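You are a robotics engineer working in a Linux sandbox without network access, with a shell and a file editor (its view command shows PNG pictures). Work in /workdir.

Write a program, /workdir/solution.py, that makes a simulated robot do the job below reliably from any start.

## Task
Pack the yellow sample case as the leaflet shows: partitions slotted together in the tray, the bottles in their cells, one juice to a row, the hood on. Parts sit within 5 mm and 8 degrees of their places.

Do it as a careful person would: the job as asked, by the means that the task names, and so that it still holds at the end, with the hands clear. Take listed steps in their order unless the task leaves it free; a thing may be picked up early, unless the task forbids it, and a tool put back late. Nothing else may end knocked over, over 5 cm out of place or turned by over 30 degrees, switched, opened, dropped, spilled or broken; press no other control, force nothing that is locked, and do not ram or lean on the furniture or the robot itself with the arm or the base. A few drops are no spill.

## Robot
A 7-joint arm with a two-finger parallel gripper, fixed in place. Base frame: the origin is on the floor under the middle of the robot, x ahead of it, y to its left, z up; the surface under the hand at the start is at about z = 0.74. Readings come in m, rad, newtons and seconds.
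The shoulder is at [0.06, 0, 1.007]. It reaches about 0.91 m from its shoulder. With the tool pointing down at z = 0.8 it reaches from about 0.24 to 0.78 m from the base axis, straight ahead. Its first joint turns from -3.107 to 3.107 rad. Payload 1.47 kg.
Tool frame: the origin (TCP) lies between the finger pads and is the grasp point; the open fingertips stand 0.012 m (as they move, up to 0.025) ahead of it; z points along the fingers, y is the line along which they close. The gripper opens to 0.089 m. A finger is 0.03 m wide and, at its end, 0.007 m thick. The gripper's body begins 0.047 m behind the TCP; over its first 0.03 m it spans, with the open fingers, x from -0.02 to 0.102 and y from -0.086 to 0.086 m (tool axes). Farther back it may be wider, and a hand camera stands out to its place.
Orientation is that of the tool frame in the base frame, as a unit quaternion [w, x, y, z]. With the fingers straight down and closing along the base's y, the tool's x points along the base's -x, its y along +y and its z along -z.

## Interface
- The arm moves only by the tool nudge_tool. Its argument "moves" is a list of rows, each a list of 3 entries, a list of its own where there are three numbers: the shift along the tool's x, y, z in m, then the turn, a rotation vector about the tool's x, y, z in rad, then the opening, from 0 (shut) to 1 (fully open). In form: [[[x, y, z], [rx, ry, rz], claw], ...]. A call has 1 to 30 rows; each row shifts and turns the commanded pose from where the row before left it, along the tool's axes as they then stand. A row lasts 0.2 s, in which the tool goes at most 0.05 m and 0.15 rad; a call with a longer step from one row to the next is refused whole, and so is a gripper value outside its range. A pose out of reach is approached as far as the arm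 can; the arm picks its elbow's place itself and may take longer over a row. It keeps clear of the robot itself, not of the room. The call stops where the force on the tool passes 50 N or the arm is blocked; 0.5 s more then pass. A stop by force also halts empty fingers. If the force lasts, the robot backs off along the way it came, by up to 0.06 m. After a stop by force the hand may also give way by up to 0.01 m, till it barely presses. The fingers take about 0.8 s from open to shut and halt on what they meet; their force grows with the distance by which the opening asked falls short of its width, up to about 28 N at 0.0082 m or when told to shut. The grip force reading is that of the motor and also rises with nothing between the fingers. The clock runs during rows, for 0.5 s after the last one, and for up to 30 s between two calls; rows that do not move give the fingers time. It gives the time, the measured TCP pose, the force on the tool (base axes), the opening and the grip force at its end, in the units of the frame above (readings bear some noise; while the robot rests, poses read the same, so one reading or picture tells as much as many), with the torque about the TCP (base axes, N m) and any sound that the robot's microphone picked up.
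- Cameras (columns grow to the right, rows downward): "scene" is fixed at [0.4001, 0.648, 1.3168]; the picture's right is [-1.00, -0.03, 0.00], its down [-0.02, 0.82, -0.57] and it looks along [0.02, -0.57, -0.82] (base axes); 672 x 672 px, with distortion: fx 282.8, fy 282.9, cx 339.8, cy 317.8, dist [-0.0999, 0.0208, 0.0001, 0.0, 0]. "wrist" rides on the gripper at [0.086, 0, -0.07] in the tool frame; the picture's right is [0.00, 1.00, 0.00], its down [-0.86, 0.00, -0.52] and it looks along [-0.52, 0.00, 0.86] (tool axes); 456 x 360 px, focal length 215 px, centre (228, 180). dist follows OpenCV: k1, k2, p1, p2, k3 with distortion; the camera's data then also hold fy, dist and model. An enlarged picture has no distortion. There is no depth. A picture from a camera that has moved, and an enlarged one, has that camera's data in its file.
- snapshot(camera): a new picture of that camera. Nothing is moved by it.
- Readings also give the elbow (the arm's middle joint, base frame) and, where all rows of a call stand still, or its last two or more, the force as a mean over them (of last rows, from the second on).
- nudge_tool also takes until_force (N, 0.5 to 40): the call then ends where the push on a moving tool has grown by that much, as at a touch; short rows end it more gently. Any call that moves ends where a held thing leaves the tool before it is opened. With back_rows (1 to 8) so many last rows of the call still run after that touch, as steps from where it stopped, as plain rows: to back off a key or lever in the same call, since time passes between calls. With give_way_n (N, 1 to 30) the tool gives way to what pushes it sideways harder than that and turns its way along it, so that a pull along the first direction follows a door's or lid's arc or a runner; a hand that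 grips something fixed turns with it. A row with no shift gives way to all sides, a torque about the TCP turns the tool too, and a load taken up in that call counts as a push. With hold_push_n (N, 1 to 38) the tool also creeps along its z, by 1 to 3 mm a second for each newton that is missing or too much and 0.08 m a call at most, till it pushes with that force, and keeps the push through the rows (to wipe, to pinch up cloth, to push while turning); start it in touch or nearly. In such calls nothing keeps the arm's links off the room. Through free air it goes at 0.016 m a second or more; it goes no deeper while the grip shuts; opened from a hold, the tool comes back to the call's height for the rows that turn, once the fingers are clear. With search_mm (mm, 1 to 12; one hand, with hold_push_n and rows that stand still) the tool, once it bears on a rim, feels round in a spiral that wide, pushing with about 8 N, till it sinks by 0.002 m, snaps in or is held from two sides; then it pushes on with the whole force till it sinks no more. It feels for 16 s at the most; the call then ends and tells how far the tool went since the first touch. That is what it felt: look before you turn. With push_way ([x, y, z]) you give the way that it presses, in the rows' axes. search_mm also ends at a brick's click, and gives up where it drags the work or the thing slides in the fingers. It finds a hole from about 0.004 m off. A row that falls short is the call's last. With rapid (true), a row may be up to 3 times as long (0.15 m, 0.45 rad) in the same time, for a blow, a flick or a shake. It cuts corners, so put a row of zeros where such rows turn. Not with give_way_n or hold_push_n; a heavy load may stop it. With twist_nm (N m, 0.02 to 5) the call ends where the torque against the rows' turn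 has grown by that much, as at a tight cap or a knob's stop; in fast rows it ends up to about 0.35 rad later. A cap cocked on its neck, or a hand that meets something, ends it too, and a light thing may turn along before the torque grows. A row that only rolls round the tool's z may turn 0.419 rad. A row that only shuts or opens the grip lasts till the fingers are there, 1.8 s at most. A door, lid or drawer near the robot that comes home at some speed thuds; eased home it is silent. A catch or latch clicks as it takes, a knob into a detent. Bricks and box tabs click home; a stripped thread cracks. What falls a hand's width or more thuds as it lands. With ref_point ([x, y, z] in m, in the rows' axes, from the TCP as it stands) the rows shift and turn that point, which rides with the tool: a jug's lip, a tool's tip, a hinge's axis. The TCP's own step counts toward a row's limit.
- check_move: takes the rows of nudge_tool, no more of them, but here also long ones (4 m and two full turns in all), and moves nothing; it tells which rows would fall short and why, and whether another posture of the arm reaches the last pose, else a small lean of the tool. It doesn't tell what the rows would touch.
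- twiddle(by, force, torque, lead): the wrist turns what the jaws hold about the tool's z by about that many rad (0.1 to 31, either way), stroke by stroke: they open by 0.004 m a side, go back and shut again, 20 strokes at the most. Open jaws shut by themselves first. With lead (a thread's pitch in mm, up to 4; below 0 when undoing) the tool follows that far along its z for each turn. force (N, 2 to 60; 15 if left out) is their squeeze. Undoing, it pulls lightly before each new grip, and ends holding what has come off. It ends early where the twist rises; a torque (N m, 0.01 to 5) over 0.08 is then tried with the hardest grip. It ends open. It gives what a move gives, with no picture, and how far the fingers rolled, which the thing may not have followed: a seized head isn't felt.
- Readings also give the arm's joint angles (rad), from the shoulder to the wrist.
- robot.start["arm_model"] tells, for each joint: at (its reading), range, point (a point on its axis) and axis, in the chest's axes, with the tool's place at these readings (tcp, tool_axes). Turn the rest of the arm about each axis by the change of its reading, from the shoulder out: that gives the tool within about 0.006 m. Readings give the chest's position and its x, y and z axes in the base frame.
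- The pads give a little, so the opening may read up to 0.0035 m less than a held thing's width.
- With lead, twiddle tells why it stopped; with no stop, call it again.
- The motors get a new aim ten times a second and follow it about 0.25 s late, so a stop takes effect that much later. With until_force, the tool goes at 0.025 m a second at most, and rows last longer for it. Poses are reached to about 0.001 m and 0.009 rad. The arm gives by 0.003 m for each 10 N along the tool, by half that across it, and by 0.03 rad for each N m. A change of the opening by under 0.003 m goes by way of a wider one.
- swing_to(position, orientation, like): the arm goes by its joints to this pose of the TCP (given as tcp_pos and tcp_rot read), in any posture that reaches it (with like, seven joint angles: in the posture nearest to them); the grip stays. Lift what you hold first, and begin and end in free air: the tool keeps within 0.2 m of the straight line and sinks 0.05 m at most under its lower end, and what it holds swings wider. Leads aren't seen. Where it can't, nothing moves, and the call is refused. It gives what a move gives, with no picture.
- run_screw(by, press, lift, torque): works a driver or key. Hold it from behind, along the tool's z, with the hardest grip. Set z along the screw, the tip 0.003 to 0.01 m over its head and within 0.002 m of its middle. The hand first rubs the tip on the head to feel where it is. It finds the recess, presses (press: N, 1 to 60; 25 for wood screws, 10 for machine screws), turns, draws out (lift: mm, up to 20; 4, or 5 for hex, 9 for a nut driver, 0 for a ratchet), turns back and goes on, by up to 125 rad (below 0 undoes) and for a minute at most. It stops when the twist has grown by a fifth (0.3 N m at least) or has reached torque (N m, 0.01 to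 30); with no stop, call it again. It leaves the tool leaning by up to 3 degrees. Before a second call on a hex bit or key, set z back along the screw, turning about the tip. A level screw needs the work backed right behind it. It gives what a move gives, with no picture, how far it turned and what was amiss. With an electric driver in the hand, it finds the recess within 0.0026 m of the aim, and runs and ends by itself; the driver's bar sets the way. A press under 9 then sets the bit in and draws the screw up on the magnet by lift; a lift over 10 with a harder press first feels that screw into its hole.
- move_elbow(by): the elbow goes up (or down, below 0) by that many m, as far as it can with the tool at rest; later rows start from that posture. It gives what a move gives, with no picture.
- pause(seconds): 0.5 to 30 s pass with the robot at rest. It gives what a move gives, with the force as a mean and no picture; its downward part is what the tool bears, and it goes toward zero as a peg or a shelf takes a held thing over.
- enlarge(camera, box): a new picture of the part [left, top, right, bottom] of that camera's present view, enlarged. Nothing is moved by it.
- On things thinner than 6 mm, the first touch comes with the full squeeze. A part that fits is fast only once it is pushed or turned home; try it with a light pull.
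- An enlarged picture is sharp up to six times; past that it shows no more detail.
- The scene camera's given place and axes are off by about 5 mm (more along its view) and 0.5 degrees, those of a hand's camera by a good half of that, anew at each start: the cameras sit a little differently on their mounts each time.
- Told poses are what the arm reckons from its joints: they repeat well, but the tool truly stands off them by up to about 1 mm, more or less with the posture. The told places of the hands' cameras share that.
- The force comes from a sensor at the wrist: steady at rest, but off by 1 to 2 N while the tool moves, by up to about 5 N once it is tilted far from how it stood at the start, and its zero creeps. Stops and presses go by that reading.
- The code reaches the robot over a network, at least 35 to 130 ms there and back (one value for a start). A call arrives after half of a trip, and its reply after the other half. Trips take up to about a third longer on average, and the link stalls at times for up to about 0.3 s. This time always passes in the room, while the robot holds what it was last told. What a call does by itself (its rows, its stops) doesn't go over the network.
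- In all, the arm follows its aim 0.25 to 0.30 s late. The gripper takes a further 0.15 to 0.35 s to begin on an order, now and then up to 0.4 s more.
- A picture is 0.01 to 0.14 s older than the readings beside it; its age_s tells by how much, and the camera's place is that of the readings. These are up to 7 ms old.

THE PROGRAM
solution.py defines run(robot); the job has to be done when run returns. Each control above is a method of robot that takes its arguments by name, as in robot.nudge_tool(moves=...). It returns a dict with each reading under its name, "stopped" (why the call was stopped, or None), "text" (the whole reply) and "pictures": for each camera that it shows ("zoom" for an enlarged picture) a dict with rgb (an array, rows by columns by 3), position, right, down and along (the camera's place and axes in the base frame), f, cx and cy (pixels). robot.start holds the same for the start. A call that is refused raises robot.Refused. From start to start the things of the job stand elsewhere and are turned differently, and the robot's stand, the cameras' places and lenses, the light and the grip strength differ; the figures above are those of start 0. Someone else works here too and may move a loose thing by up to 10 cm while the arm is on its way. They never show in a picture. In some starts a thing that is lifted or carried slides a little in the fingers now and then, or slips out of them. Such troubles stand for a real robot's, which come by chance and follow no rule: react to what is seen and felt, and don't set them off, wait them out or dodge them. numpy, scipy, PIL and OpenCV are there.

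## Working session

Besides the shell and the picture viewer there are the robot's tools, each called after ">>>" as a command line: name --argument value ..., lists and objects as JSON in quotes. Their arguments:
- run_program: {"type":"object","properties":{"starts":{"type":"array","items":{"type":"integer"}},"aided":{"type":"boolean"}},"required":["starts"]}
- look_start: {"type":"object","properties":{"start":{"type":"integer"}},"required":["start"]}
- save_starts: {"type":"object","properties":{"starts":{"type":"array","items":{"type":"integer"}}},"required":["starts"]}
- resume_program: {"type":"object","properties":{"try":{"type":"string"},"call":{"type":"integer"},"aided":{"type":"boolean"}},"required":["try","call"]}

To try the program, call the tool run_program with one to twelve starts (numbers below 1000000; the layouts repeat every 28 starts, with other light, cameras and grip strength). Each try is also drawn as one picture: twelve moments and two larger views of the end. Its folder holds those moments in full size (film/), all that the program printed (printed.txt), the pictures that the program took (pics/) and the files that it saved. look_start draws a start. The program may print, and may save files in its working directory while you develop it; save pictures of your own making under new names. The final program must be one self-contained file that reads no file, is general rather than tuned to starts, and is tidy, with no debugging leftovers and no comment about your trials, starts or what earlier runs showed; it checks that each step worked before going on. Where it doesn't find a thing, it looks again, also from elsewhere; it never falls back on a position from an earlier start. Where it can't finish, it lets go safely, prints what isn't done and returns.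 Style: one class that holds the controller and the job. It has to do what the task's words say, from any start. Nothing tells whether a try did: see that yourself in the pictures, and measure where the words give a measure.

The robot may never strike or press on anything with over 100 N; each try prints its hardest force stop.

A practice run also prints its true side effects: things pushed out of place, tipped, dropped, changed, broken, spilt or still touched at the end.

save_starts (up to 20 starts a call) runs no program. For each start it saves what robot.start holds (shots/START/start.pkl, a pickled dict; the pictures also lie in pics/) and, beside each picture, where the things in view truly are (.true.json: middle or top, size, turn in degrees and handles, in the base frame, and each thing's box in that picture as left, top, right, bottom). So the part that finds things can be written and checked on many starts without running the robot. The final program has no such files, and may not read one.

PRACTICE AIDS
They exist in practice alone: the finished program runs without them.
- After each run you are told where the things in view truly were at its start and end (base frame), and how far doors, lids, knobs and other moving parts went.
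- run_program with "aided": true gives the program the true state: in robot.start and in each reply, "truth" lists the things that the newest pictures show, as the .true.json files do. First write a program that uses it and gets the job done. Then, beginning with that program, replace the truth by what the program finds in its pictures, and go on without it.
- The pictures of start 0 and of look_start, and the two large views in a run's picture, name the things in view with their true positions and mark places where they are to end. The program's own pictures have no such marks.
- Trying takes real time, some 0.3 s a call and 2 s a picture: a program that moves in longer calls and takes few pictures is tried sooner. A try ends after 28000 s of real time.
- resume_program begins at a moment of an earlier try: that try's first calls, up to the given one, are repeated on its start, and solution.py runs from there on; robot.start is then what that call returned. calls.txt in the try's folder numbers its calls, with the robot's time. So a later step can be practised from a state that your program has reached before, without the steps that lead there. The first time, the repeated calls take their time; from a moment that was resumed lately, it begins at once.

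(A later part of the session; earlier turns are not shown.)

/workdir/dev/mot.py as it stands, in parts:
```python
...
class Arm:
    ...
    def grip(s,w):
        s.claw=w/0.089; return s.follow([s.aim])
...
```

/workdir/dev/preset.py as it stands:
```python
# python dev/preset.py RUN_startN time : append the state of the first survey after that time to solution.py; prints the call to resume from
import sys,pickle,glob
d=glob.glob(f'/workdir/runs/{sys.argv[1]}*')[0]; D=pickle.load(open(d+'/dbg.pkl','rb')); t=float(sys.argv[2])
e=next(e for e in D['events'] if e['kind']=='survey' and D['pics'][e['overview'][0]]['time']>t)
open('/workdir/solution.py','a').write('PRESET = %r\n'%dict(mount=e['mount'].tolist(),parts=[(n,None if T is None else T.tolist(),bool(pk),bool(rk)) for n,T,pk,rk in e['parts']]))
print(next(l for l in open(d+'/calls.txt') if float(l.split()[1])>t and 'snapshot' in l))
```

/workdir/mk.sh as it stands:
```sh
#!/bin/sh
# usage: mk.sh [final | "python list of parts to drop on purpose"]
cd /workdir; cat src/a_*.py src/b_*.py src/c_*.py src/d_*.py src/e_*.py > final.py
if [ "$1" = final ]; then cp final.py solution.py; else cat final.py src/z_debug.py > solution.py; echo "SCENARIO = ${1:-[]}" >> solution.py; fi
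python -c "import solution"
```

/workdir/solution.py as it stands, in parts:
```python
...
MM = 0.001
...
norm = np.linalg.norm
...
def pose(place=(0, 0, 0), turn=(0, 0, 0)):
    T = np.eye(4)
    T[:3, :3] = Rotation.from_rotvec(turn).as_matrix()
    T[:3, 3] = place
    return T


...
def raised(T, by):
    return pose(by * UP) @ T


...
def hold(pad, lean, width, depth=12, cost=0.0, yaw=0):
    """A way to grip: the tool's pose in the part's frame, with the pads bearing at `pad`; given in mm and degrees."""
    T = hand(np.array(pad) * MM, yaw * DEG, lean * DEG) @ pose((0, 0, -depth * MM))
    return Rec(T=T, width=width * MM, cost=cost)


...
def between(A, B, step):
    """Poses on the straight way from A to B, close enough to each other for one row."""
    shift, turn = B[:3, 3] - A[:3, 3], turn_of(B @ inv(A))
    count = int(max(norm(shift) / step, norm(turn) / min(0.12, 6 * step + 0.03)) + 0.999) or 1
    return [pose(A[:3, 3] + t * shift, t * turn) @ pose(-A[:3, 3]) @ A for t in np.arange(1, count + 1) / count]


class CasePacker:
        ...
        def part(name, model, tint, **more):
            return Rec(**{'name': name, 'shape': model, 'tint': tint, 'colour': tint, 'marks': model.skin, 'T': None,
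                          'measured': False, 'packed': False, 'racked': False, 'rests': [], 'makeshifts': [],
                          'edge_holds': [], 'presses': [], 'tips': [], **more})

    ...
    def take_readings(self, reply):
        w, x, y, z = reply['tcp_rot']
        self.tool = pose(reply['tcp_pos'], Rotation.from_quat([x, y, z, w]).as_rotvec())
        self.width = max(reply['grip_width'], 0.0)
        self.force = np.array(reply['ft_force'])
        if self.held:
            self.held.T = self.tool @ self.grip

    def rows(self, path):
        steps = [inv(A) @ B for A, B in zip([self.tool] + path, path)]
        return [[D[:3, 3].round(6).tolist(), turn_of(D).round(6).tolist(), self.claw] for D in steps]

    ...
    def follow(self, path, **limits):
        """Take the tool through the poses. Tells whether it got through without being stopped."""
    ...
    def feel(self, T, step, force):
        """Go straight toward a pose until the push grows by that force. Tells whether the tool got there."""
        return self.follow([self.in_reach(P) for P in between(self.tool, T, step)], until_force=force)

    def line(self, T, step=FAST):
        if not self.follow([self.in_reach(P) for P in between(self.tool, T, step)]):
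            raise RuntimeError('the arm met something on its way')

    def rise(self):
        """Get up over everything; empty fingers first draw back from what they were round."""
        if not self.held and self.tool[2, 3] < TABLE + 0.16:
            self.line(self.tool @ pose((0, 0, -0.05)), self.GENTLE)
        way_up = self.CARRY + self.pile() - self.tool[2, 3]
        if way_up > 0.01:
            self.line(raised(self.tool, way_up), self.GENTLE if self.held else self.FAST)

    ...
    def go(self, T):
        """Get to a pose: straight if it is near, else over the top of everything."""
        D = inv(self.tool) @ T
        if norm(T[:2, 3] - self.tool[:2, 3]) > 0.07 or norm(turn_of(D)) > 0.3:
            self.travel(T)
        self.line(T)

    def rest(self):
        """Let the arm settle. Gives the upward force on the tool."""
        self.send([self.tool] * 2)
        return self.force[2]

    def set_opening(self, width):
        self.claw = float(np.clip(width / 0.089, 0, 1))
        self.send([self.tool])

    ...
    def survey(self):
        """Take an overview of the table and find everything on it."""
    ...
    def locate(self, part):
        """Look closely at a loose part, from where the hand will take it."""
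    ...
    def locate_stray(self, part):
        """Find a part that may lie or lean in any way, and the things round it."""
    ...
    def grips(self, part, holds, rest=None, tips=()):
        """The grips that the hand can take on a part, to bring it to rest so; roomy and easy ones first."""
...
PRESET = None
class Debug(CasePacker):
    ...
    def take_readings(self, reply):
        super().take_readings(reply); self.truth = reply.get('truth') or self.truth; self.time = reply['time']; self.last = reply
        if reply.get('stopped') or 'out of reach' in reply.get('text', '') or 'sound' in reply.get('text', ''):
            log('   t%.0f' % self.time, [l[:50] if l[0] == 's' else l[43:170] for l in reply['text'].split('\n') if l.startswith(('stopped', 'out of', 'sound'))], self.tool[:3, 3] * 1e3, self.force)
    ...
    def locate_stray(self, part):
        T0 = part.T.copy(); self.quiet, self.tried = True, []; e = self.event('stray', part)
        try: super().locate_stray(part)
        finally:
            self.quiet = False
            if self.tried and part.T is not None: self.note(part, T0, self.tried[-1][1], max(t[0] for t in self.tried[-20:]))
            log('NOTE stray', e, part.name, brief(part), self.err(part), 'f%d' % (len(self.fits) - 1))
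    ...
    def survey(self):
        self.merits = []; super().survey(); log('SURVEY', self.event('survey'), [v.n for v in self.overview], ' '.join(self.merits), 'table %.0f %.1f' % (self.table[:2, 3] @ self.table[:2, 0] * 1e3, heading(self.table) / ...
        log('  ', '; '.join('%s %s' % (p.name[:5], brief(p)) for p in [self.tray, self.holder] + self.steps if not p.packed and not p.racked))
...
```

>>> run_program --starts '[330,338,339,340,341,342,343,344]' --aided true

```text
start 330: the program ran to its end; ended at 729 s after 465 calls; force stops 0; side effects: none; picture: runs/046_start330/film.png
truly, at the start (base frame, m): shelf tray middle [0.207, 0.586, 0.765], turned 53.0 degrees; long partition middle [0.093, 0.732, 0.786], turned -58.0 degrees; short partition middle [0.011, 0.68, 0.786], turned -58.0 degrees; short partition middle [0.052, 0.706, 0.786], turned -58.0 degrees; orange juice bottle middle [0.382, 0.613, 0.796], turned -128.0 degrees; orange juice bottle middle [0.178, 0.748, 0.796], turned -68.0 degrees; orange juice bottle middle [0.447, 0.482, 0.796], turned 133.0 degrees; apple juice bottle middle [0.277, 0.406, 0.796], turned -166.0 degrees; apple juice bottle middle [0.363, 0.458, 0.796], turned -61.0 degrees; apple juice bottle middle [0.401, 0.535, 0.796], turned 171.0 degrees; case hood middle [0.563, 0.342, 0.805], turned -81.0 degrees
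truly, at the end (base frame, m): shelf tray middle [0.207, 0.585, 0.765], turned 54.0 degrees; long partition middle [0.117, 0.669, 0.76], turned -90.0 degrees; short partition middle [0.01, 0.68, 0.786], turned -57.0 degrees; short partition middle [0.048, 0.704, 0.786], turned -57.0 degrees; orange juice bottle middle [0.382, 0.613, 0.796], turned -128.0 degrees; orange juice bottle middle [0.373, 0.291, 0.796], turned -109.0 degrees; orange juice bottle middle [0.447, 0.482, 0.796], turned 133.0 degrees; apple juice bottle middle [0.277, 0.406, 0.796], turned -166.0 degrees; apple juice bottle middle [0.363, 0.458, 0.796], turned -61.0 degrees; apple juice bottle middle [0.401, 0.535, 0.796], turned 171.0 degrees; case hood middle [0.563, 0.342, 0.805], turned -81.0 degrees
test drop; looking again
there is no room to work in; looking again
the arm fell short of a pose; looking again
the arm fell short of a pose; looking again
the arm fell short of a pose; looking again
the arm fell short of a pose; looking again
the arm fell short of a pose; looking again
the long partition is not where it seemed to be; looking again
the long partition is not where it seemed to be; looking again
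stop too many troubles

start 338: the program ran to its end; ended at 1369 s after 911 calls; force stops 0; side effects: none; picture: runs/046_start338/film.png
truly, at the start (base frame, m): shelf tray middle [0.291, 0.499, 0.765], turned -42.0 degrees; long partition middle [0.129, 0.791, 0.786], turned -34.0 degrees; short partition middle [0.076, 0.711, 0.786], turned -34.0 degrees; short partition middle [0.102, 0.751, 0.786], turned -34.0 degrees; orange juice bottle middle [0.227, 0.621, 0.796], turned 168.0 degrees; orange juice bottle middle [0.247, 0.372, 0.796], turned 20.0 degrees; orange juice bottle middle [0.104, 0.603, 0.796], turned -86.0 degrees; apple juice bottle middle [0.375, 0.178, 0.796], turned 14.0 degrees; apple juice bottle middle [0.432, 0.454, 0.796], turned -95.0 degrees; apple juice bottle middle [0.373, 0.289, 0.796], turned 126.0 degrees; case hood middle [0.583, 0.287, 0.805], turned 121.0 degrees
truly, at the end (base frame, m): shelf tray middle [0.289, 0.501, 0.765], turned -41.0 degrees; long partition middle [0.29, 0.5, 0.783], turned -41.0 degrees; short partition middle [0.272, 0.516, 0.783], turned -123.0 degrees; short partition middle [0.308, 0.485, 0.783], turned -149.0 degrees; orange juice bottle middle [0.433, 0.612, 0.761], turned -139.0 degrees; orange juice bottle middle [0.267, 0.55, 0.799], turned 25.0 degrees; orange juice bottle middle [0.104, 0.603, 0.796], turned -86.0 degrees; apple juice bottle middle [0.375, 0.178, 0.796], turned 14.0 degrees; apple juice bottle middle [0.432, 0.454, 0.796], turned -95.0 degrees; apple juice bottle middle [0.373, 0.289, 0.796], turned 126.0 degrees; case hood middle [0.583, 0.287, 0.805], turned 121.0 degrees
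test drop; looking again
the fingers missed the long partition; looking again
the fingers missed the long partition; looking again
the arm fell short of a pose; looking again
the arm fell short of a pose; looking again
the fingers missed the long partition; looking again
the long partition slipped out of the fingers; looking again
test drop; looking again
test drop; looking again
stop too many troubles

start 339: the program ran to its end; ended at 1088 s after 781 calls; force stops 0; side effects: none; picture: runs/046_start339/film.png
truly, at the start (base frame, m): shelf tray middle [0.458, 0.208, 0.765], turned -179.0 degrees; long partition middle [0.47, 0.419, 0.786], turned -81.0 degrees; short partition middle [0.375, 0.404, 0.786], turned -81.0 degrees; short partition middle [0.423, 0.412, 0.786], turned -81.0 degrees; orange juice bottle middle [0.599, 0.371, 0.796], turned 64.0 degrees; orange juice bottle middle [0.614, 0.173, 0.796], turned -7.0 degrees; orange juice bottle middle [0.492, 0.302, 0.796], turned 94.0 degrees; apple juice bottle middle [0.58, 0.078, 0.796], turned -84.0 degrees; apple juice bottle middle [0.336, 0.093, 0.796], turned -54.0 degrees; apple juice bottle middle [0.486, 0.058, 0.796], turned -79.0 degrees; case hood middle [0.431, -0.138, 0.805], turned 42.0 degrees; partition holder middle [0.421, 0.411, 0.752], turned -81.0 degrees
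truly, at the end (base frame, m): shelf tray middle [0.454, 0.197, 0.765], turned 174.0 degrees; case hood middle [0.455, 0.197, 0.824], turned -6.0 degrees; partition holder middle [0.421, 0.412, 0.752], turned -82.0 degrees; leaflet middle [0.8, 0.13, 0.873], turned -105.0 degrees
truly, parts that move: pump button slides from 0 (shut) to 4 (open) mm: -0 at the start, -0 to -0 on the way, -0 at the end
test drop; looking again
test drop; looking again
the orange bottle 1 slipped out of the fingers; looking again
test drop; looking again
test drop; looking again
the fingers met something beside the hood; looking again
The case is packed.

start 340: the program ran to its end; ended at 1779 s after 1277 calls; force stops 0; side effects: none; picture: runs/046_start340/film.png
truly, at the start (base frame, m): shelf tray middle [0.35, 0.48, 0.765], turned 46.0 degrees; long partition middle [0.043, 0.733, 0.786], turned -28.0 degrees; short partition middle [-0.002, 0.649, 0.786], turned -28.0 degrees; short partition middle [0.02, 0.691, 0.786], turned -28.0 degrees; orange juice bottle middle [0.169, 0.52, 0.796], turned 163.0 degrees; orange juice bottle middle [0.204, 0.589, 0.796], turned 37.0 degrees; orange juice bottle middle [0.201, 0.43, 0.796], turned 111.0 degrees; apple juice bottle middle [0.329, 0.259, 0.796], turned 67.0 degrees; apple juice bottle middle [0.267, 0.319, 0.796], turned -61.0 degrees; apple juice bottle middle [0.461, 0.306, 0.796], turned -68.0 degrees; case hood middle [0.466, 0.154, 0.805], turned -46.0 degrees; leaflet middle [0.476, 0.705, 0.873], turned -46.0 degrees
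truly, at the end (base frame, m): shelf tray middle [0.372, 0.464, 0.765], turned 50.0 degrees; long partition middle [0.253, 0.512, 0.741], turned -134.0 degrees; short partition middle [-0.002, 0.649, 0.786], turned -28.0 degrees; short partition middle [0.02, 0.691, 0.786], turned -28.0 degrees; orange juice bottle middle [0.64, 0.301, 0.796], turned 67.0 degrees; orange juice bottle middle [0.204, 0.589, 0.796], turned 36.0 degrees; orange juice bottle middle [0.179, 0.397, 0.796], turned 107.0 degrees; apple juice bottle middle [0.329, 0.259, 0.796], turned 67.0 degrees; apple juice bottle middle [0.267, 0.319, 0.796], turned -61.0 degrees; apple juice bottle middle [0.461, 0.306, 0.796], turned -68.0 degrees; case hood middle [0.466, 0.154, 0.805], turned -46.0 degrees
test drop; looking again
the long partition is not where it seemed to be; looking again
the fingers missed the long partition; looking again
the fingers missed the long partition; looking again
the fingers missed the long partition; looking again
the fingers missed the long partition; looking again
the long partition slipped out of the fingers; looking again
the long partition slipped out of the fingers; looking again
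the long partition slipped out of the fingers; looking again
stop too many troubles

start 341: the program ran to its end; ended at 1363 s after 1146 calls; force stops 0; side effects: none; picture: runs/046_start341/film.png
truly, at the start (base frame, m): shelf tray middle [0.32, 0.519, 0.765], turned -39.0 degrees; long partition middle [0.081, 0.714, 0.786], turned -56.0 degrees; short partition middle [0.001, 0.661, 0.786], turned -56.0 degrees; short partition middle [0.041, 0.687, 0.786], turned -56.0 degrees; orange juice bottle middle [0.272, 0.655, 0.796], turned 144.0 degrees; orange juice bottle middle [0.118, 0.493, 0.796], turned -19.0 degrees; orange juice bottle middle [0.391, 0.393, 0.796], turned -39.0 degrees; apple juice bottle middle [0.298, 0.336, 0.796], turned 40.0 degrees; apple juice bottle middle [0.449, 0.432, 0.796], turned 159.0 degrees; apple juice bottle middle [0.51, 0.342, 0.796], turned 44.0 degrees; case hood middle [0.518, 0.154, 0.805], turned -166.0 degrees
truly, at the end (base frame, m): shelf tray middle [0.32, 0.518, 0.765], turned -39.0 degrees; long partition middle [0.32, 0.519, 0.783], turned 142.0 degrees; short partition middle [0.301, 0.533, 0.783], turned 51.0 degrees; short partition middle [0.339, 0.504, 0.783], turned -129.0 degrees; orange juice bottle middle [0.272, 0.655, 0.796], turned 144.0 degrees; orange juice bottle middle [0.202, 0.423, 0.761], turned -13.0 degrees; orange juice bottle middle [0.299, 0.567, 0.799], turned -21.0 degrees; apple juice bottle middle [0.298, 0.336, 0.796], turned 40.0 degrees; apple juice bottle middle [0.449, 0.432, 0.796], turned 159.0 degrees; apple juice bottle middle [0.51, 0.342, 0.796], turned 44.0 degrees; case hood middle [0.518, 0.154, 0.805], turned -166.0 degrees
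test drop; looking again
the fingers missed the long partition; looking again
the long partition slipped out of the fingers; looking again
test drop; looking again
the fingers missed the short partition 2; looking again
the short partition 2 slipped out of the fingers; looking again
the short partition 2 slipped out of the fingers; looking again
the short partition 2 slipped out of the fingers; looking again
test drop; looking again
stop too many troubles

start 342: the program ran to its end; ended at 1171 s after 746 calls; force stops 0; side effects: jc orange2 on the floor; picture: runs/046_start342/film.png
truly, at the start (base frame, m): shelf tray middle [0.413, 0.143, 0.765], turned -81.0 degrees; long partition middle [0.502, 0.439, 0.786], turned -106.0 degrees; short partition middle [0.41, 0.466, 0.786], turned -106.0 degrees; short partition middle [0.456, 0.452, 0.786], turned -106.0 degrees; orange juice bottle middle [0.543, 0.317, 0.796], turned -79.0 degrees; orange juice bottle middle [0.437, 0.309, 0.796], turned 93.0 degrees; orange juice bottle middle [0.597, 0.412, 0.796], turned -174.0 degrees; apple juice bottle middle [0.46, 0.006, 0.796], turned -89.0 degrees; apple juice bottle middle [0.581, 0.02, 0.796], turned 132.0 degrees; apple juice bottle middle [0.596, -0.121, 0.796], turned 163.0 degrees; case hood middle [0.467, -0.218, 0.805], turned -74.0 degrees
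truly, at the end (base frame, m): shelf tray middle [0.414, 0.143, 0.765], turned -82.0 degrees; long partition middle [0.413, 0.144, 0.784], turned 98.0 degrees; short partition middle [0.417, 0.12, 0.783], turned -166.0 degrees; short partition middle [0.41, 0.168, 0.783], turned 168.0 degrees; orange juice bottle middle [0.685, -0.237, 0.796], turned -133.0 degrees; orange juice bottle middle [0.396, 0.092, 0.799], turned 69.0 degrees; orange juice bottle middle [0.561, 0.698, 0.021], turned -101.0 degrees; apple juice bottle middle [0.46, 0.006, 0.796], turned -89.0 degrees; apple juice bottle middle [0.581, 0.02, 0.796], turned 132.0 degrees
test drop; looking again
test drop; looking again
the short partition 2 slipped out of the fingers; looking again
test drop; looking again
the orange bottle 2 is not where it seemed to be; looking again
the orange bottle 2 is not where it seemed to be; looking again
the orange bottle 2 is not where it seemed to be; looking again
the orange bottle 2 is not where it seemed to be; looking again
the orange bottle 2 is not where it seemed to be; looking again
stop too many troubles

start 343: the program ran to its end; ended at 1206 s after 755 calls; force stops 0; side effects: none; picture: runs/046_start343/film.png
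truly, at the start (base frame, m): shelf tray middle [0.31, 0.333, 0.765], turned 129.0 degrees; long partition middle [0.12, 0.633, 0.786], turned -60.0 degrees; short partition middle [0.038, 0.585, 0.786], turned -60.0 degrees; short partition middle [0.079, 0.609, 0.786], turned -60.0 degrees; orange juice bottle middle [0.151, 0.721, 0.796], turned -142.0 degrees; orange juice bottle middle [0.162, 0.512, 0.796], turned -41.0 degrees; orange juice bottle middle [0.085, 0.474, 0.796], turned 124.0 degrees; apple juice bottle middle [0.309, 0.517, 0.796], turned 103.0 degrees; apple juice bottle middle [0.63, 0.378, 0.796], turned 45.0 degrees; apple juice bottle middle [0.386, 0.435, 0.796], turned 23.0 degrees; case hood middle [0.53, 0.203, 0.805], turned 92.0 degrees
truly, at the end (base frame, m): shelf tray middle [0.31, 0.333, 0.765], turned 129.0 degrees; long partition middle [0.311, 0.332, 0.783], turned 129.0 degrees; short partition middle [0.533, -0.024, 0.741], turned 135.0 degrees; short partition middle [0.296, 0.351, 0.783], turned -141.0 degrees; orange juice bottle middle [0.151, 0.721, 0.796], turned -142.0 degrees; orange juice bottle middle [0.717, 0.125, 0.796], turned -109.0 degrees; orange juice bottle middle [0.085, 0.474, 0.796], turned 124.0 degrees; apple juice bottle middle [0.518, 0.42, 0.796], turned 81.0 degrees; apple juice bottle middle [0.63, 0.378, 0.796], turned 45.0 degrees; apple juice bottle middle [0.386, 0.435, 0.796], turned 23.0 degrees; case hood middle [0.53, 0.203, 0.805], turned 92.0 degrees; partition holder middle [0.076, 0.607, 0.752], turned -60.0 degrees
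truly, parts that move: pump button slides from 0 (shut) to 4 (open) mm: -0 at the start, -0 to -0 on the way, -0 at the end
test drop; looking again
the fingers missed the long partition; looking again
the long partition slipped out of the fingers; looking again
test drop; looking again
the fingers missed the short partition 2; looking again
the fingers missed the short partition 2; looking again
the short partition 2 slipped out of the fingers; looking again
the short partition 2 slipped out of the fingers; looking again
the short partition 2 slipped out of the fingers; looking again
stop too many troubles

start 344: the program ran to its end; ended at 1238 s after 829 calls; force stops 0; side effects: none; picture: runs/046_start344/film.png
truly, at the start (base frame, m): shelf tray middle [0.531, 0.278, 0.765], turned -124.0 degrees; long partition middle [0.487, 0.576, 0.786], turned -86.0 degrees; short partition middle [0.391, 0.57, 0.786], turned -86.0 degrees; short partition middle [0.439, 0.573, 0.786], turned -86.0 degrees; orange juice bottle middle [0.347, 0.15, 0.796], turned 54.0 degrees; orange juice bottle middle [0.59, 0.573, 0.796], turned 101.0 degrees; orange juice bottle middle [0.344, 0.46, 0.796], turned -103.0 degrees; apple juice bottle middle [0.378, 0.052, 0.796], turned -11.0 degrees; apple juice bottle middle [0.534, 0.032, 0.796], turned 71.0 degrees; apple juice bottle middle [0.36, 0.367, 0.796], turned -146.0 degrees; case hood middle [0.43, -0.11, 0.805], turned -32.0 degrees
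truly, at the end (base frame, m): shelf tray middle [0.531, 0.278, 0.765], turned -124.0 degrees; case hood middle [0.532, 0.279, 0.824], turned 55.0 degrees; leaflet middle [0.754, 0.17, 0.873], turned -83.0 degrees; partition holder middle [0.437, 0.572, 0.752], turned -87.0 degrees
truly, parts that move: pump button slides from 0 (shut) to 4 (open) mm: -0 at the start, -0 to -0 on the way, -0 at the end
test drop; looking again
test drop; looking again
the fingers missed the short partition 2; looking again
test drop; looking again
test drop; looking again
The case is packed.
```

```bash
cd /workdir; for s in 341 343 338; do echo == $s; grep "NOTE\|TROUBLE\|stopped" runs/046_start$s/log.txt | cut -c1-150 | head -34; done
```

```text
== 341
NOTE test drop long partition [244.4 623.6 999.3]
TROUBLE t80 test drop ['put_in']
NOTE stray e2 long partition [195, 596, 743] t88 h-102 ERR [-0.2 -1.7 -0.4] yaw 0.0 tilt 88.4/90 f13
NOTE ease e3 long partition t134
NOTE drag long partition [-27.7  11.5   0. ] slant 2
   t157 ['stopped in row 7: the force on the tool changed by'] [194.6 596.3 768.2] [-0.5 -0.5  1. ]
NOTE stray e4 long partition [177, 605, 742] t91 h-103 ERR [ 0.5 -1.4  0. ] yaw 0.0 tilt 90.7/90 f14
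NOTE ease e5 long partition t186
NOTE drag long partition [-27.7 -11.5   0. ] slant 1
   t228 ['stopped in row 6: the force on the tool changed by'] [176.9 604.6 767.8] [-0.3 -0.6  0.8]
NOTE stray e6 long partition [156, 596, 742] t90 h-103 ERR [-0.1 -1.  -0.2] yaw 0.0 tilt 90.2/90 f15
NOTE ease e7 long partition t257
   t281 ['stopped in row 8: the force on the tool changed by'] [162.8 625.8 752.1] [-0.7 -0.8  0.9]
NOTE  grasp long partition slant 1 roll -0.07 stretch 0.560 w 88.8 F 0.1 z 754.1 [-0.4 -1.   0.6] q [-0.1  0.8  0.2  1.5 -0.2  0.9  0.2]
TROUBLE t285 the fingers missed the long partition ['fetch', 'ease', 'ease', 'take', 'grasp', 'grasp']
NOTE stray e9 long partition [155, 597, 742] t90 h77 ERR [-0.4  1.2 -0.5] yaw 0.0 tilt 89.9/90 f16
NOTE ease e10 long partition t340
   t363 ['stopped in row 8: the force on the tool changed by'] [162.1 625.9 752.4] [-0.2 -0.3  0.7]
NOTE  grasp long partition slant 0 roll -0.07 stretch 0.559 w 80.0 F 3.7 z 755.5 [-1.3 -1.5  3.8] q [-0.1  0.8  0.2  1.5 -0.2  0.9  0.2]
NOTE set_down long partition [  4.6 559.1 741.5] tilt 90 slant 0
   t383 ['stopped in row 10: the force on the tool changed b'] [ -2.2 509.8 755.5] [-0.6 -1.1  1.6]
TROUBLE t384 the long partition slipped out of the fingers ['fetch', 'ease', 'ease', 'set_down', 'set_down', 'feel', 'follow', 'send']
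NOTE stray e12 long partition [-26, 528, 742] t90 h134 ERR [-0.3 -0.6  0.8] yaw 0.0 tilt 90.2/90 f17
NOTE  grasp long partition slant 66 roll 0.48 stretch 0.423 w 3.2 F 25.2 z 774.6 [-1.1 -1.1  2.6] q [-0.4  0.9  0.9  2.  -1.8  1.7  1. ]
   t490 ['stopped in row 5: the force on the tool changed by'] [315.  521.2 832.7] [-1.1 -0.7  0.3]
   t546 ['stopped in row 6: the force on the tool changed by'] [323.1 485.8 819.1] [-0.9 -0.9  0.9]
NOTE test drop short partition 2 [ 86.1 656.1 994. ]
TROUBLE t579 test drop ['put_in']
NOTE stray e14 short partition 2 [161, 591, 742] t91 h18 ERR [0.2 1.  0.4] yaw 0.0 tilt 91.2/90 f38
NOTE ease e15 short partition 2 t634
   t654 ['stopped in row 8: the force on the tool changed by'] [146.2 585.6 752.8] [-1.2 -0.4  0.5]
NOTE  grasp short partition 2 slant 1 roll -1.11 stretch 0.511 w 88.8 F 0.0 z 754.0 [-1.1 -0.7  0.2] q [-0.   0.7  0.   1.7 -0.   0.7  1.1]
TROUBLE t659 the fingers missed the short partition 2 ['fetch', 'ease', 'ease', 'take', 'grasp', 'grasp']
NOTE stray e17 short partition 2 [161, 591, 742] t90 h18 ERR [-0.6  0.7 -0.6] yaw 0.0 tilt 90.3/90 f39
== 343
NOTE test drop long partition [ 203.4  545.3 1016.8]
TROUBLE t75 test drop ['put_in']
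NOTE stray e2 long partition [213, 548, 742] t91 h-49 ERR [-0.1  1.3  0.6] yaw 0.0 tilt 90.7/90 f13
NOTE ease e3 long partition t122
NOTE set_down apple bottle 3 [518.  421.1 740. ] tilt 0 slant 0
   t157 ['stopped in row 10: the force on the tool changed b'] [517.8 420.7 855.1] [ 0.1 -0.2  0.6]
NOTE stray e4 long partition [212, 548, 742] t90 h130 ERR [-0.4 -1.3 -0.1] yaw 0.0 tilt 89.8/90 f15
NOTE ease e5 long partition t180
NOTE set_down orange bottle 1 [716.4 124.4 740. ] tilt 0 slant 0
   t217 ['stopped in row 10: the force on the tool changed b'] [717.1 124.8 855.3] [0.4 0.2 0.2]
NOTE stray e6 long partition [212, 548, 742] t90 h-49 ERR [0.4 1.  0.1] yaw 0.0 tilt 89.9/90 f17
NOTE ease e7 long partition t242
NOTE drag long partition [-23.  -55.4   0. ] slant 0
   t266 ['stopped in row 7: the force on the tool changed by'] [211.8 548.4 768.1] [ 0.4 -0.2  1. ]
NOTE stray e8 long partition [203, 510, 743] t88 h130 ERR [ 0.5 -1.6 -0.1] yaw 0.0 tilt 87.9/90 f18
NOTE ease e9 long partition t294
NOTE drag long partition [27.7 11.5  0. ] slant 2
   t319 ['stopped in row 7: the force on the tool changed by'] [204.2 512.3 768.8] [-0.4  0.2  0.9]
NOTE stray e10 long partition [221, 517, 742] t90 h129 ERR [-0.5 -1.2  0.1] yaw 0.0 tilt 90.5/90 f19
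NOTE ease e11 long partition t345
   t369 ['stopped in row 8: the force on the tool changed by'] [221.4 517.4 752.9] [0.3 0.2 0.8]
   t372 ['stopped in row 1: the held thing left the tool; th'] [221.9 518.4 760.3] [ 0.4  0.1 -0.1]
NOTE  grasp long partition slant 1 roll -2.16 stretch 0.465 w 88.8 F 0.0 z 760.3 [0.2 0.1 0. ] q [ 0.1  0.5 -0.1  2.   0.1  0.6  2.1]
TROUBLE t374 the fingers missed the long partition ['fetch', 'ease', 'ease', 'take', 'grasp', 'grasp']
NOTE stray e13 long partition [226, 521, 742] t89 h-51 ERR [0.  1.3 0.2] yaw 0.0 tilt 88.7/90 f20
NOTE ease e14 long partition t425
NOTE  grasp long partition slant 0 roll -2.15 stretch 0.475 w 80.4 F 3.3 z 755.7 [1.6 0.7 5.8] q [ 0.   0.6 -0.   1.9  0.   0.7  2.1]
TROUBLE t452 the long partition slipped out of the fingers ['fetch', 'ease', 'ease', 'lift', 'line', 'follow', 'send']
NOTE stray e16 long partition [225, 519, 742] t90 h129 ERR [ 0.1 -1.1 -0.7] yaw 0.0 tilt 90.0/90 f21
NOTE ease e17 long partition t508
   t531 ['stopped in row 8: the force on the tool changed by'] [225.5 521.  753.2] [-0.2 -0.6  2.4]
NOTE  grasp long partition slant 0 roll -2.15 stretch 0.471 w 80.0 F 4.8 z 755.9 [-0.3  0.3  3. ] q [ 0.   0.6 -0.   1.9  0.   0.7  2.2]
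NOTE set_down long partition [560.3   4.8 741.5] tilt 90 slant 0
   t550 ['stopped in row 10: the force on the tool changed b'] [532.2 -22.2 755.9] [-0.2  0.2  0. ]
== 338
NOTE ease e1 long partition t62
NOTE test drop long partition [ 215.2  553.1 1043.7]
TROUBLE t112 test drop ['put_in']
NOTE stray e3 long partition [207, 607, 806] t25 h-67 ERR [0.7 0.1 0.4] yaw 0.0 tilt 25.0/25 f27
NOTE ease e4 long partition t163
NOTE set_down long partition [ 82.6 490.9 764.8] tilt 36 slant 30
NOTE stray e5 long partition [105, 485, 742] t89 h-116 ERR [-0.5 -1.2 -0.9] yaw 0.0 tilt 88.9/90 f28
NOTE ease e6 long partition t219
NOTE drag long partition [27.7 11.5  0. ] slant 1
   t243 ['stopped in row 7: the force on the tool changed by'] [105.6 485.2 768.8] [-0.3 -0.2  0.5]
NOTE stray e7 long partition [126, 491, 743] t88 h-117 ERR [-0.4 -1.9 -0.5] yaw 0.0 tilt 88.4/90 f29
NOTE ease e8 long partition t264
   t283 ['stopped in row 8: the force on the tool changed by'] [124.9 490.8 754.6] [ 0.4 -0.3  0.6]
NOTE  grasp long partition slant 2 roll -0.35 stretch 0.419 w 89.0 F 0.1 z 756.4 [-0.2 -0.1 -0.3] q [-0.3  0.5  0.3  2.1 -0.3  0.6  0.6]
TROUBLE t288 the fingers missed the long partition ['fetch', 'ease', 'ease', 'take', 'grasp', 'grasp']
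NOTE stray e10 long partition [126, 490, 743] t89 h63 ERR [ 0.3  1.8 -0.3] yaw 0.0 tilt 88.7/90 f30
NOTE ease e11 long partition t339
NOTE drag long partition [11.5 27.7  0. ] slant 1
   t363 ['stopped in row 7: the force on the tool changed by'] [125.3 490.5 768.8] [ 0.1 -0.2  0.7]
NOTE stray e12 long partition [137, 514, 742] t89 h63 ERR [ 0.4  1.3 -1. ] yaw 0.0 tilt 89.4/90 f31
NOTE ease e13 long partition t391
   t411 ['stopped in row 8: the force on the tool changed by'] [123.  487.1 753.3] [ 0.2 -0.2  0.7]
   t414 ['stopped in row 2: the held thing left the tool; th'] [123.9 488.7 758.5] [ 0.8 -0.2  1.4]
NOTE  grasp long partition slant 0 roll -0.34 stretch 0.415 w 89.0 F 0.2 z 757.3 [ 0.2  0.1 -0.4] q [-0.3  0.4  0.2  2.2 -0.2  0.6  0.5]
TROUBLE t416 the fingers missed the long partition ['fetch', 'ease', 'ease', 'take', 'grasp', 'grasp']
NOTE stray e15 long partition [136, 517, 743] t90 h-116 ERR [-0.  -1.8 -0.5] yaw 0.0 tilt 89.8/90 f32
NOTE ease e16 long partition t467
   t486 ['stopped in row 8: the force on the tool changed by'] [109.2 462.8 754. ] [ 0.2 -0.9  3.1]
NOTE  grasp long partition slant 0 roll -0.35 stretch 0.390 w 80.0 F 5.5 z 756.1 [-0.9 -0.1  3.3] q [-0.2  0.4  0.2  2.3 -0.1  0.5  0.5]
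NOTE set_down long partition [ 56.4 507.7 741.5] tilt 90 slant 0
   t505 ['stopped in row 10: the force on the tool changed b'] [-14.8 522.  755.8] [0.  0.4 0.5]
NOTE stray e17 long partition [29, 479, 743] t90 h-45 ERR [-0.1  1.7  0.3] yaw 0.0 tilt 89.7/90 f33
TROUBLE t545 the arm fell short of a pose ['fetch', 'take', 'go', 'travel', 'follow']
NOTE stray e19 long partition [29, 479, 742] t90 h135 ERR [ 0.4 -1.4  0.3] yaw 0.0 tilt 90.2/90 f34
```

```bash
cd /workdir && for f in runs/0[2-4]*/log.txt; do grep -H -A3 "grasp .*partition.* w [78][0-9]\." $f | grep "grasp\|TROUBLE" | sed 's/runs\///; s/\/log.txt//; s/ q \[.*//; s/roll.*stretch [0-9.]*//; s/\[.fetch.*ease., //' | cut -c1-130; done | grep -v "^046_start34[03]" | head -90
```

```text
020_start114:NOTE  grasp long partition slant 0  w 80.1 F 3.0 z 756.3 [-0.7 -0.2  3.7]
020_start117:NOTE  grasp short partition 1 slant 0  w 80.1 F 2.6 z 755.9 [ 0.2 -0.7  2.9]
029_start114:NOTE  grasp short partition 1 slant 0  w 80.1 F 2.3 z 756.2 [ 0.2 -1.6  3.4]
029_start114:NOTE  grasp short partition 2 slant 0  w 80.1 F 3.6 z 756.4 [ 0.2 -1.   2.8]
029_start116:NOTE  grasp long partition slant 24  w 80.1 F 1.5 z 788.3 [-0.2 -0.2  0.1]
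029_start117:NOTE  grasp short partition 1 slant 1  w 80.1 F 3.7 z 756.1 [-2.5 -1.7  6.8]
030_start116:NOTE  grasp long partition slant 28  w 80.1 F 1.7 z 803.0 [0.  0.1 0.5]
030_start116:NOTE  grasp long partition slant 1  w 79.6 F 1.2 z 756.5 [0.8 1.3 2.4]
030_start117:NOTE  grasp short partition 1 slant 0  w 80.1 F 2.6 z 756.0 [0.  0.4 2.6]
030_start117:NOTE  grasp short partition 2 slant 0  w 80.1 F 2.7 z 756.0 [ 0.2 -1.7  3.8]
030_start121:NOTE  grasp long partition slant 11  w 78.4 F 0.1 z 808.5 [-0.5  0.3  0.3]
030_start121:NOTE  grasp long partition slant 10  w 78.4 F 0.0 z 805.9 [-0.4  0.2 -0.1]
030_start121:NOTE  grasp long partition slant 10  w 78.4 F 0.0 z 805.8 [-0.2 -0.1  0. ]
030_start121:NOTE  grasp long partition slant 11  w 78.4 F 0.1 z 805.9 [ 0.1 -0.2 -0.2]
030_start121:NOTE  grasp long partition slant 11  w 78.4 F 0.1 z 806.0 [-0.4 -0.3 -0.1]
030_start122:NOTE  grasp long partition slant 23  w 80.1 F 2.5 z 783.2 [-0.6 -0.7  0.6]
030_start122:NOTE  grasp short partition 1 slant 0  w 80.1 F 3.1 z 755.8 [-0.5 -1.5  2.4]
030_start122:NOTE  grasp short partition 2 slant 0  w 80.4 F 5.0 z 755.6 [-0.5 -1.3  3.4]
046_start338:NOTE  grasp long partition slant 2  w 89.0 F 0.1 z 756.4 [-0.2 -0.1 -0.3]
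046_start338-TROUBLE t288 the fingers missed the long partition 'take', 'grasp', 'grasp']
046_start338:NOTE  grasp long partition slant 0  w 89.0 F 0.2 z 757.3 [ 0.2  0.1 -0.4]
046_start338-TROUBLE t416 the fingers missed the long partition 'take', 'grasp', 'grasp']
046_start338:NOTE  grasp long partition slant 0  w 80.0 F 5.5 z 756.1 [-0.9 -0.1  3.3]
046_start338:NOTE  grasp long partition slant 0  w 79.7 F 2.2 z 757.0 [0.7 0.4 2.5]
046_start338-TROUBLE t827 the long partition slipped out of the fingers 'lift', 'line', 'follow', 'send']
046_start338:NOTE  grasp long partition slant 0  w 80.0 F 3.5 z 755.9 [-0.7  0.6  2.1]
046_start338:NOTE  grasp short partition 2 slant 0  w 80.0 F 5.8 z 756.2 [-0.8 -1.9  6.3]
046_start341:NOTE  grasp long partition slant 1  w 88.8 F 0.1 z 754.1 [-0.4 -1.   0.6]
046_start341-TROUBLE t285 the fingers missed the long partition 'take', 'grasp', 'grasp']
046_start341:NOTE  grasp long partition slant 0  w 80.0 F 3.7 z 755.5 [-1.3 -1.5  3.8]
046_start341-TROUBLE t384 the long partition slipped out of the fingers 'set_down', 'set_down', 'feel', 'follow', 'send']
046_start341:NOTE  grasp short partition 2 slant 1  w 88.8 F 0.0 z 754.0 [-1.1 -0.7  0.2]
046_start341-TROUBLE t659 the fingers missed the short partition 2 'take', 'grasp', 'grasp']
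046_start341:NOTE  grasp short partition 2 slant 1  w 80.0 F 3.1 z 755.9 [-0.7 -1.4  3. ]
046_start341-TROUBLE t887 the short partition 2 slipped out of the fingers 'lift', 'rise', 'line', 'follow', 'send']
046_start341:NOTE  grasp short partition 2 slant 0  w 80.0 F 3.0 z 756.0 [-0.8 -1.   2.8]
046_start341-TROUBLE t968 the short partition 2 slipped out of the fingers 'lift', 'rise', 'line', 'follow', 'send']
046_start341:NOTE  grasp short partition 2 slant 0  w 80.0 F 3.0 z 755.6 [-0.6 -1.3  3.1]
046_start341-TROUBLE t1044 the short partition 2 slipped out of the fingers 'lift', 'line', 'follow', 'send']
046_start341:NOTE  grasp short partition 2 slant 0  w 80.5 F 4.7 z 755.1 [-0.5 -6.3  9.5]
046_start342:NOTE  grasp long partition slant 22  w 80.1 F 2.1 z 779.5 [-0.5  0.2  0.4]
046_start342:NOTE  grasp short partition 2 slant 0  w 80.1 F 3.9 z 754.0 [-1.6 -0.6  6. ]
046_start342-TROUBLE t554 the short partition 2 slipped out of the fingers 'set_down', 'set_down', 'go', 'travel', 'follow', 'send
046_start342:NOTE  grasp short partition 2 slant 0  w 80.1 F 5.9 z 754.1 [-2.4 -0.6  7.8]
046_start344:NOTE  grasp long partition slant 0  w 80.0 F 3.4 z 755.3 [1.5 0.1 2.8]
046_start344:NOTE  grasp short partition 2 slant 1  w 88.3 F 0.1 z 754.4 [0.  0.2 0. ]
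046_start344-TROUBLE t393 the fingers missed the short partition 2 'take', 'grasp', 'grasp']
046_start344:NOTE  grasp short partition 2 slant 0  w 80.0 F 4.3 z 755.4 [-1.6 -2.3  8.3]
```

```bash
cd /workdir && for s in 341 343 340 338 342; do grep -B2 "partition.* slipped" runs/046_start$s/log.txt | grep -v "^--" | cut -c1-135; done | head -60; grep -n "def send" -A12 src/c_arm.py | head -3
```

```text
NOTE set_down long partition [  4.6 559.1 741.5] tilt 90 slant 0
   t383 ['stopped in row 10: the force on the tool changed b'] [ -2.2 509.8 755.5] [-0.6 -1.1  1.6]
TROUBLE t384 the long partition slipped out of the fingers ['fetch', 'ease', 'ease', 'set_down', 'set_down', 'feel', 'follow', 'send']
NOTE  grasp short partition 2 slant 1 roll 1.89 stretch 0.480 w 80.0 F 3.1 z 755.9 [-0.7 -1.4  3. ] q [-0.2  0.6  0.3  1.9 -0.2  0.7 -1
   t886 ['stopped in row 4: the held thing left the tool; th'] [ 40.4 557.7 798.8] [-0.5 -0.2  0.3]
TROUBLE t887 the short partition 2 slipped out of the fingers ['fetch', 'ease', 'ease', 'lift', 'rise', 'line', 'follow', 'send']
NOTE  grasp short partition 2 slant 0 roll 1.91 stretch 0.480 w 80.0 F 3.0 z 756.0 [-0.8 -1.   2.8] q [-0.3  0.6  0.3  1.9 -0.3  0.7 -1
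   t966 ['stopped in row 1: the held thing left the tool; th'] [ 39.8 556.2 779.4] [-0.8 -0.9  0.5]
TROUBLE t968 the short partition 2 slipped out of the fingers ['fetch', 'ease', 'ease', 'lift', 'rise', 'line', 'follow', 'send']
NOTE  grasp short partition 2 slant 0 roll 1.93 stretch 0.480 w 80.0 F 3.0 z 755.6 [-0.6 -1.3  3.1] q [-0.3  0.6  0.3  1.9 -0.3  0.7 -1
   t1042 ['stopped in row 3: the held thing left the tool; th'] [ 41.3 554.7 778.5] [-1.2 -1.5  0. ]
TROUBLE t1044 the short partition 2 slipped out of the fingers ['fetch', 'ease', 'ease', 'lift', 'line', 'follow', 'send']
NOTE ease e14 long partition t425
NOTE  grasp long partition slant 0 roll -2.15 stretch 0.475 w 80.4 F 3.3 z 755.7 [1.6 0.7 5.8] q [ 0.   0.6 -0.   1.9  0.   0.7  2.1]
TROUBLE t452 the long partition slipped out of the fingers ['fetch', 'ease', 'ease', 'lift', 'line', 'follow', 'send']
NOTE  grasp short partition 2 slant 0 roll -0.53 stretch 0.481 w 80.0 F 4.3 z 755.9 [-0.9  0.8  3.2] q [-0.   0.6  0.   1.9 -0.   0.7  
   t1024 ['stopped in row 20: the held thing left the tool; t'] [ 265.3  517.3 1009.6] [ 0.3  0.  -0.3]
TROUBLE t1025 the short partition 2 slipped out of the fingers ['fetch', 'ease', 'ease', 'lift', 'rise', 'line', 'follow', 'send']
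   t1090 ['stopped in row 1: the held thing left the tool; th'] [263.6 518.1 755.7] [-1.4  0.   4.4]
NOTE  grasp short partition 2 slant 0 roll -0.53 stretch 0.482 w 80.0 F 1.9 z 755.7 [-1.4  0.7  3.8] q [-0.1  0.6  0.1  1.9 -0.1  0.7  
TROUBLE t1094 the short partition 2 slipped out of the fingers ['fetch', 'ease', 'ease', 'lift', 'line', 'follow', 'send']
NOTE set_down short partition 2 [562.2   4.3 741.5] tilt 90 slant 0
   t1180 ['stopped in row 10: the force on the tool changed b'] [557.4 -46.7 756. ] [-0.8 -0.6  2.5]
TROUBLE t1181 the short partition 2 slipped out of the fingers ['fetch', 'ease', 'ease', 'set_down', 'set_down', 'feel', 'follow', 'sen
NOTE  grasp long partition slant 0 roll -0.37 stretch 0.409 w 80.3 F 3.6 z 755.8 [ 0.  -0.4  2.6] q [-0.1  0.4  0.1  2.2 -0.1  0.6  0.4
   t1411 ['stopped in row 7: the held thing left the tool; th'] [214.5 460.6 844.7] [ 1.8 -0.5  1.5]
TROUBLE t1412 the long partition slipped out of the fingers ['fetch', 'ease', 'ease', 'lift', 'rise', 'line', 'follow', 'send']
NOTE  grasp long partition slant 0 roll -0.36 stretch 0.411 w 80.3 F 3.8 z 755.5 [-0.3  0.2  5.2] q [-0.2  0.4  0.2  2.2 -0.1  0.6  0.5
   t1679 ['stopped in row 20: the held thing left the tool; t'] [ 216.3  460.1 1009.4] [ 1.9 -0.8  0.3]
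TROUBLE t1680 the long partition slipped out of the fingers ['fetch', 'ease', 'ease', 'lift', 'rise', 'line', 'follow', 'send']
NOTE  grasp long partition slant 0 roll -0.45 stretch 0.415 w 80.1 F 2.2 z 755.9 [ 0.7 -1.   3.5] q [-0.2  0.4  0.2  2.2 -0.1  0.6  0.6
   t1752 ['stopped in row 10: the held thing left the tool; t'] [210.9 467.8 875.8] [ 1.7 -0.5  0.7]
TROUBLE t1753 the long partition slipped out of the fingers ['fetch', 'ease', 'ease', 'lift', 'rise', 'line', 'follow', 'send']
   t821 ['stopped in row 9: the force on the tool changed by'] [ 86.  499.3 753.7] [-0.4  0.   0.7]
NOTE  grasp long partition slant 0 roll -2.35 stretch 0.424 w 79.7 F 2.2 z 757.0 [0.7 0.4 2.5] q [-0.2  0.5  0.1  2.1 -0.1  0.6  2.4]
TROUBLE t827 the long partition slipped out of the fingers ['fetch', 'ease', 'ease', 'lift', 'line', 'follow', 'send']
NOTE set_down short partition 2 [348.1 322.3 741.5] tilt 90 slant 0
   t553 ['stopped in row 8: the held thing left the tool; th'] [ 511.7  267.6 1010.6] [-0.4  0.  -0.2]
TROUBLE t554 the short partition 2 slipped out of the fingers ['fetch', 'ease', 'ease', 'set_down', 'set_down', 'go', 'travel', 'follow
109:    def send(self, path, **limits):
110-        """One call to the arm. Tells whether it ran to its end."""
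111-        reply = self.robot.nudge_tool(moves=self.rows(path), **limits)
```

```bash
cd /workdir && grep -n "SURVEY\|TROUBLE" runs/046_start340/log.txt | cut -c1-100 | tail -8; cat > dev/x_edge.py <<'EOF'

def run(robot):
    d = Debug(robot); d.dice = np.random.default_rng(0); d.DROPS = []
    d.mount, d.mishaps = np.array(PRESET['mount']), 1
    for p, (n, T, pk, rk) in zip([d.tray, d.holder] + d.steps, PRESET['parts']):
        p.packed, p.racked = pk, rk
        if p in (d.tray, d.holder): p.T, p.measured = np.array(T), True
    d.survey(); part = next(p for p in d.cards if not p.packed); d.mishaps = 0
    d.locate(part); home = part.T.copy()
    widths = []
    send = d.send
    def spy(path, **k):
        r = robot.nudge_tool(moves=d.rows(path), **k); d.take_readings(r); widths.append('%.1f/%.1f%s' % (d.width * 1e3, r['grip_force'], '!' * ('left the' in (r['stopped'] or '')))); return not r['stopped'] or 'left the' in r['stopped']
    d.send = spy
    def true_z():
        d.take_readings(dict(d.last, truth=robot.snapshot(camera='scene')['truth'])); c = [t for t in d.truth if t['name'] == part.name.rstrip(' 12')]
        return min(c, key=lambda t: norm(t['centre'] - d.tool[:3, 3]))['centre'][2] * 1e3 if c else 0
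    for squeeze, skim in TRIALS:
        try:
            part.T = part.T if part.T is not None else home
            d.locate_stray(part); grip = next(d.grips(part, part.edge_holds))
            d.set_opening(grip.opening); d.go(grip.tool @ pose((0, 0, -0.045))); d.line(grip.tool @ pose((0, 0, -0.008)), d.GENTLE)
            d.feel(grip.tool @ pose((0, 0, 0.004)), d.CREEP, 3); z0 = d.tool[2, 3]; d.line(d.tool @ pose((0, 0, -skim * MM)))
            widths.clear(); d.set_opening(0.08 - squeeze * MM); d.rest(); F = d.force.copy(); T = d.tool.copy()
            d.follow(between(d.tool, raised(d.tool, .025), d.GENTLE)); d.rest()
            for dz in (.06, 0): d.follow(between(d.tool, raised(T, dz + .025), d.GENTLE))
            for dz in (.2, .025): d.follow(between(d.tool, raised(T, dz), d.FAST))
            held = d.last['grip_force']
            d.feel(raised(T, -.002), .004, 3); w = ' '.join(widths); d.set_opening(.089); d.rise()
            print('sq %.1f skim %.1f x%.0f touch %.1f' % (squeeze, skim, grip.hold.T[0, 3] * 1e3, z0 * 1e3), F, w)
        except (RuntimeError, StopIteration) as e:
            print('sq', squeeze, repr(e)); d.set_opening(.089); d.survey()
EOF
./mk.sh && python dev/preset.py 046_start340 1412 && echo "TRIALS = [(s, k) for _ in range(2) for s in (1.2, 2.0, 3.0) for k in (1.2, 1.8, 2.6)]" >> solution.py && cat dev/x_edge.py >> solution.py
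```

```text
141:TROUBLE t1191 the fingers missed the long partition ['fetch', 'ease', 'ease', 'take', 'grasp', '
142:SURVEY e45 [103, 104, 105, 106, 107, 108] y87 y90 y90 b88 g55 g0 g52 g0 g51 g0 o93 o18 o92 o41 o
166:TROUBLE t1412 the long partition slipped out of the fingers ['fetch', 'ease', 'ease', 'lift', 'r
167:SURVEY e54 [121, 122, 123, 124, 125, 126] y82 y88 y91 b76 g56 g0 g54 g0 g52 g0 o85 o31 o80 o31 o
195:TROUBLE t1680 the long partition slipped out of the fingers ['fetch', 'ease', 'ease', 'lift', 'r
196:SURVEY e65 [142, 143, 144, 145, 146, 147] y86 y86 y92 b89 g53 g0 g50 g0 g50 g0 o91 o35 o90 o28 o
205:TROUBLE t1753 the long partition slipped out of the fingers ['fetch', 'ease', 'ease', 'lift', 'r
206:SURVEY e68 [151, 152, 153, 154, 155, 156] y89 y91 y90 b77 g53 g0 g52 g0 g48 g0 o85 o37 o84 o24 o
1036 1422.0 s snapshot
```

```bash
cd /workdir && ./mk.sh && python dev/preset.py 046_start343 1025 && echo "TRIALS = [(s, k) for _ in range(2) for s in (1.2, 2.0, 3.0) for k in (1.2, 1.8, 2.6)]" >> solution.py && cat dev/x_edge.py >> solution.py
```

```text
638 1032.0 s snapshot
```

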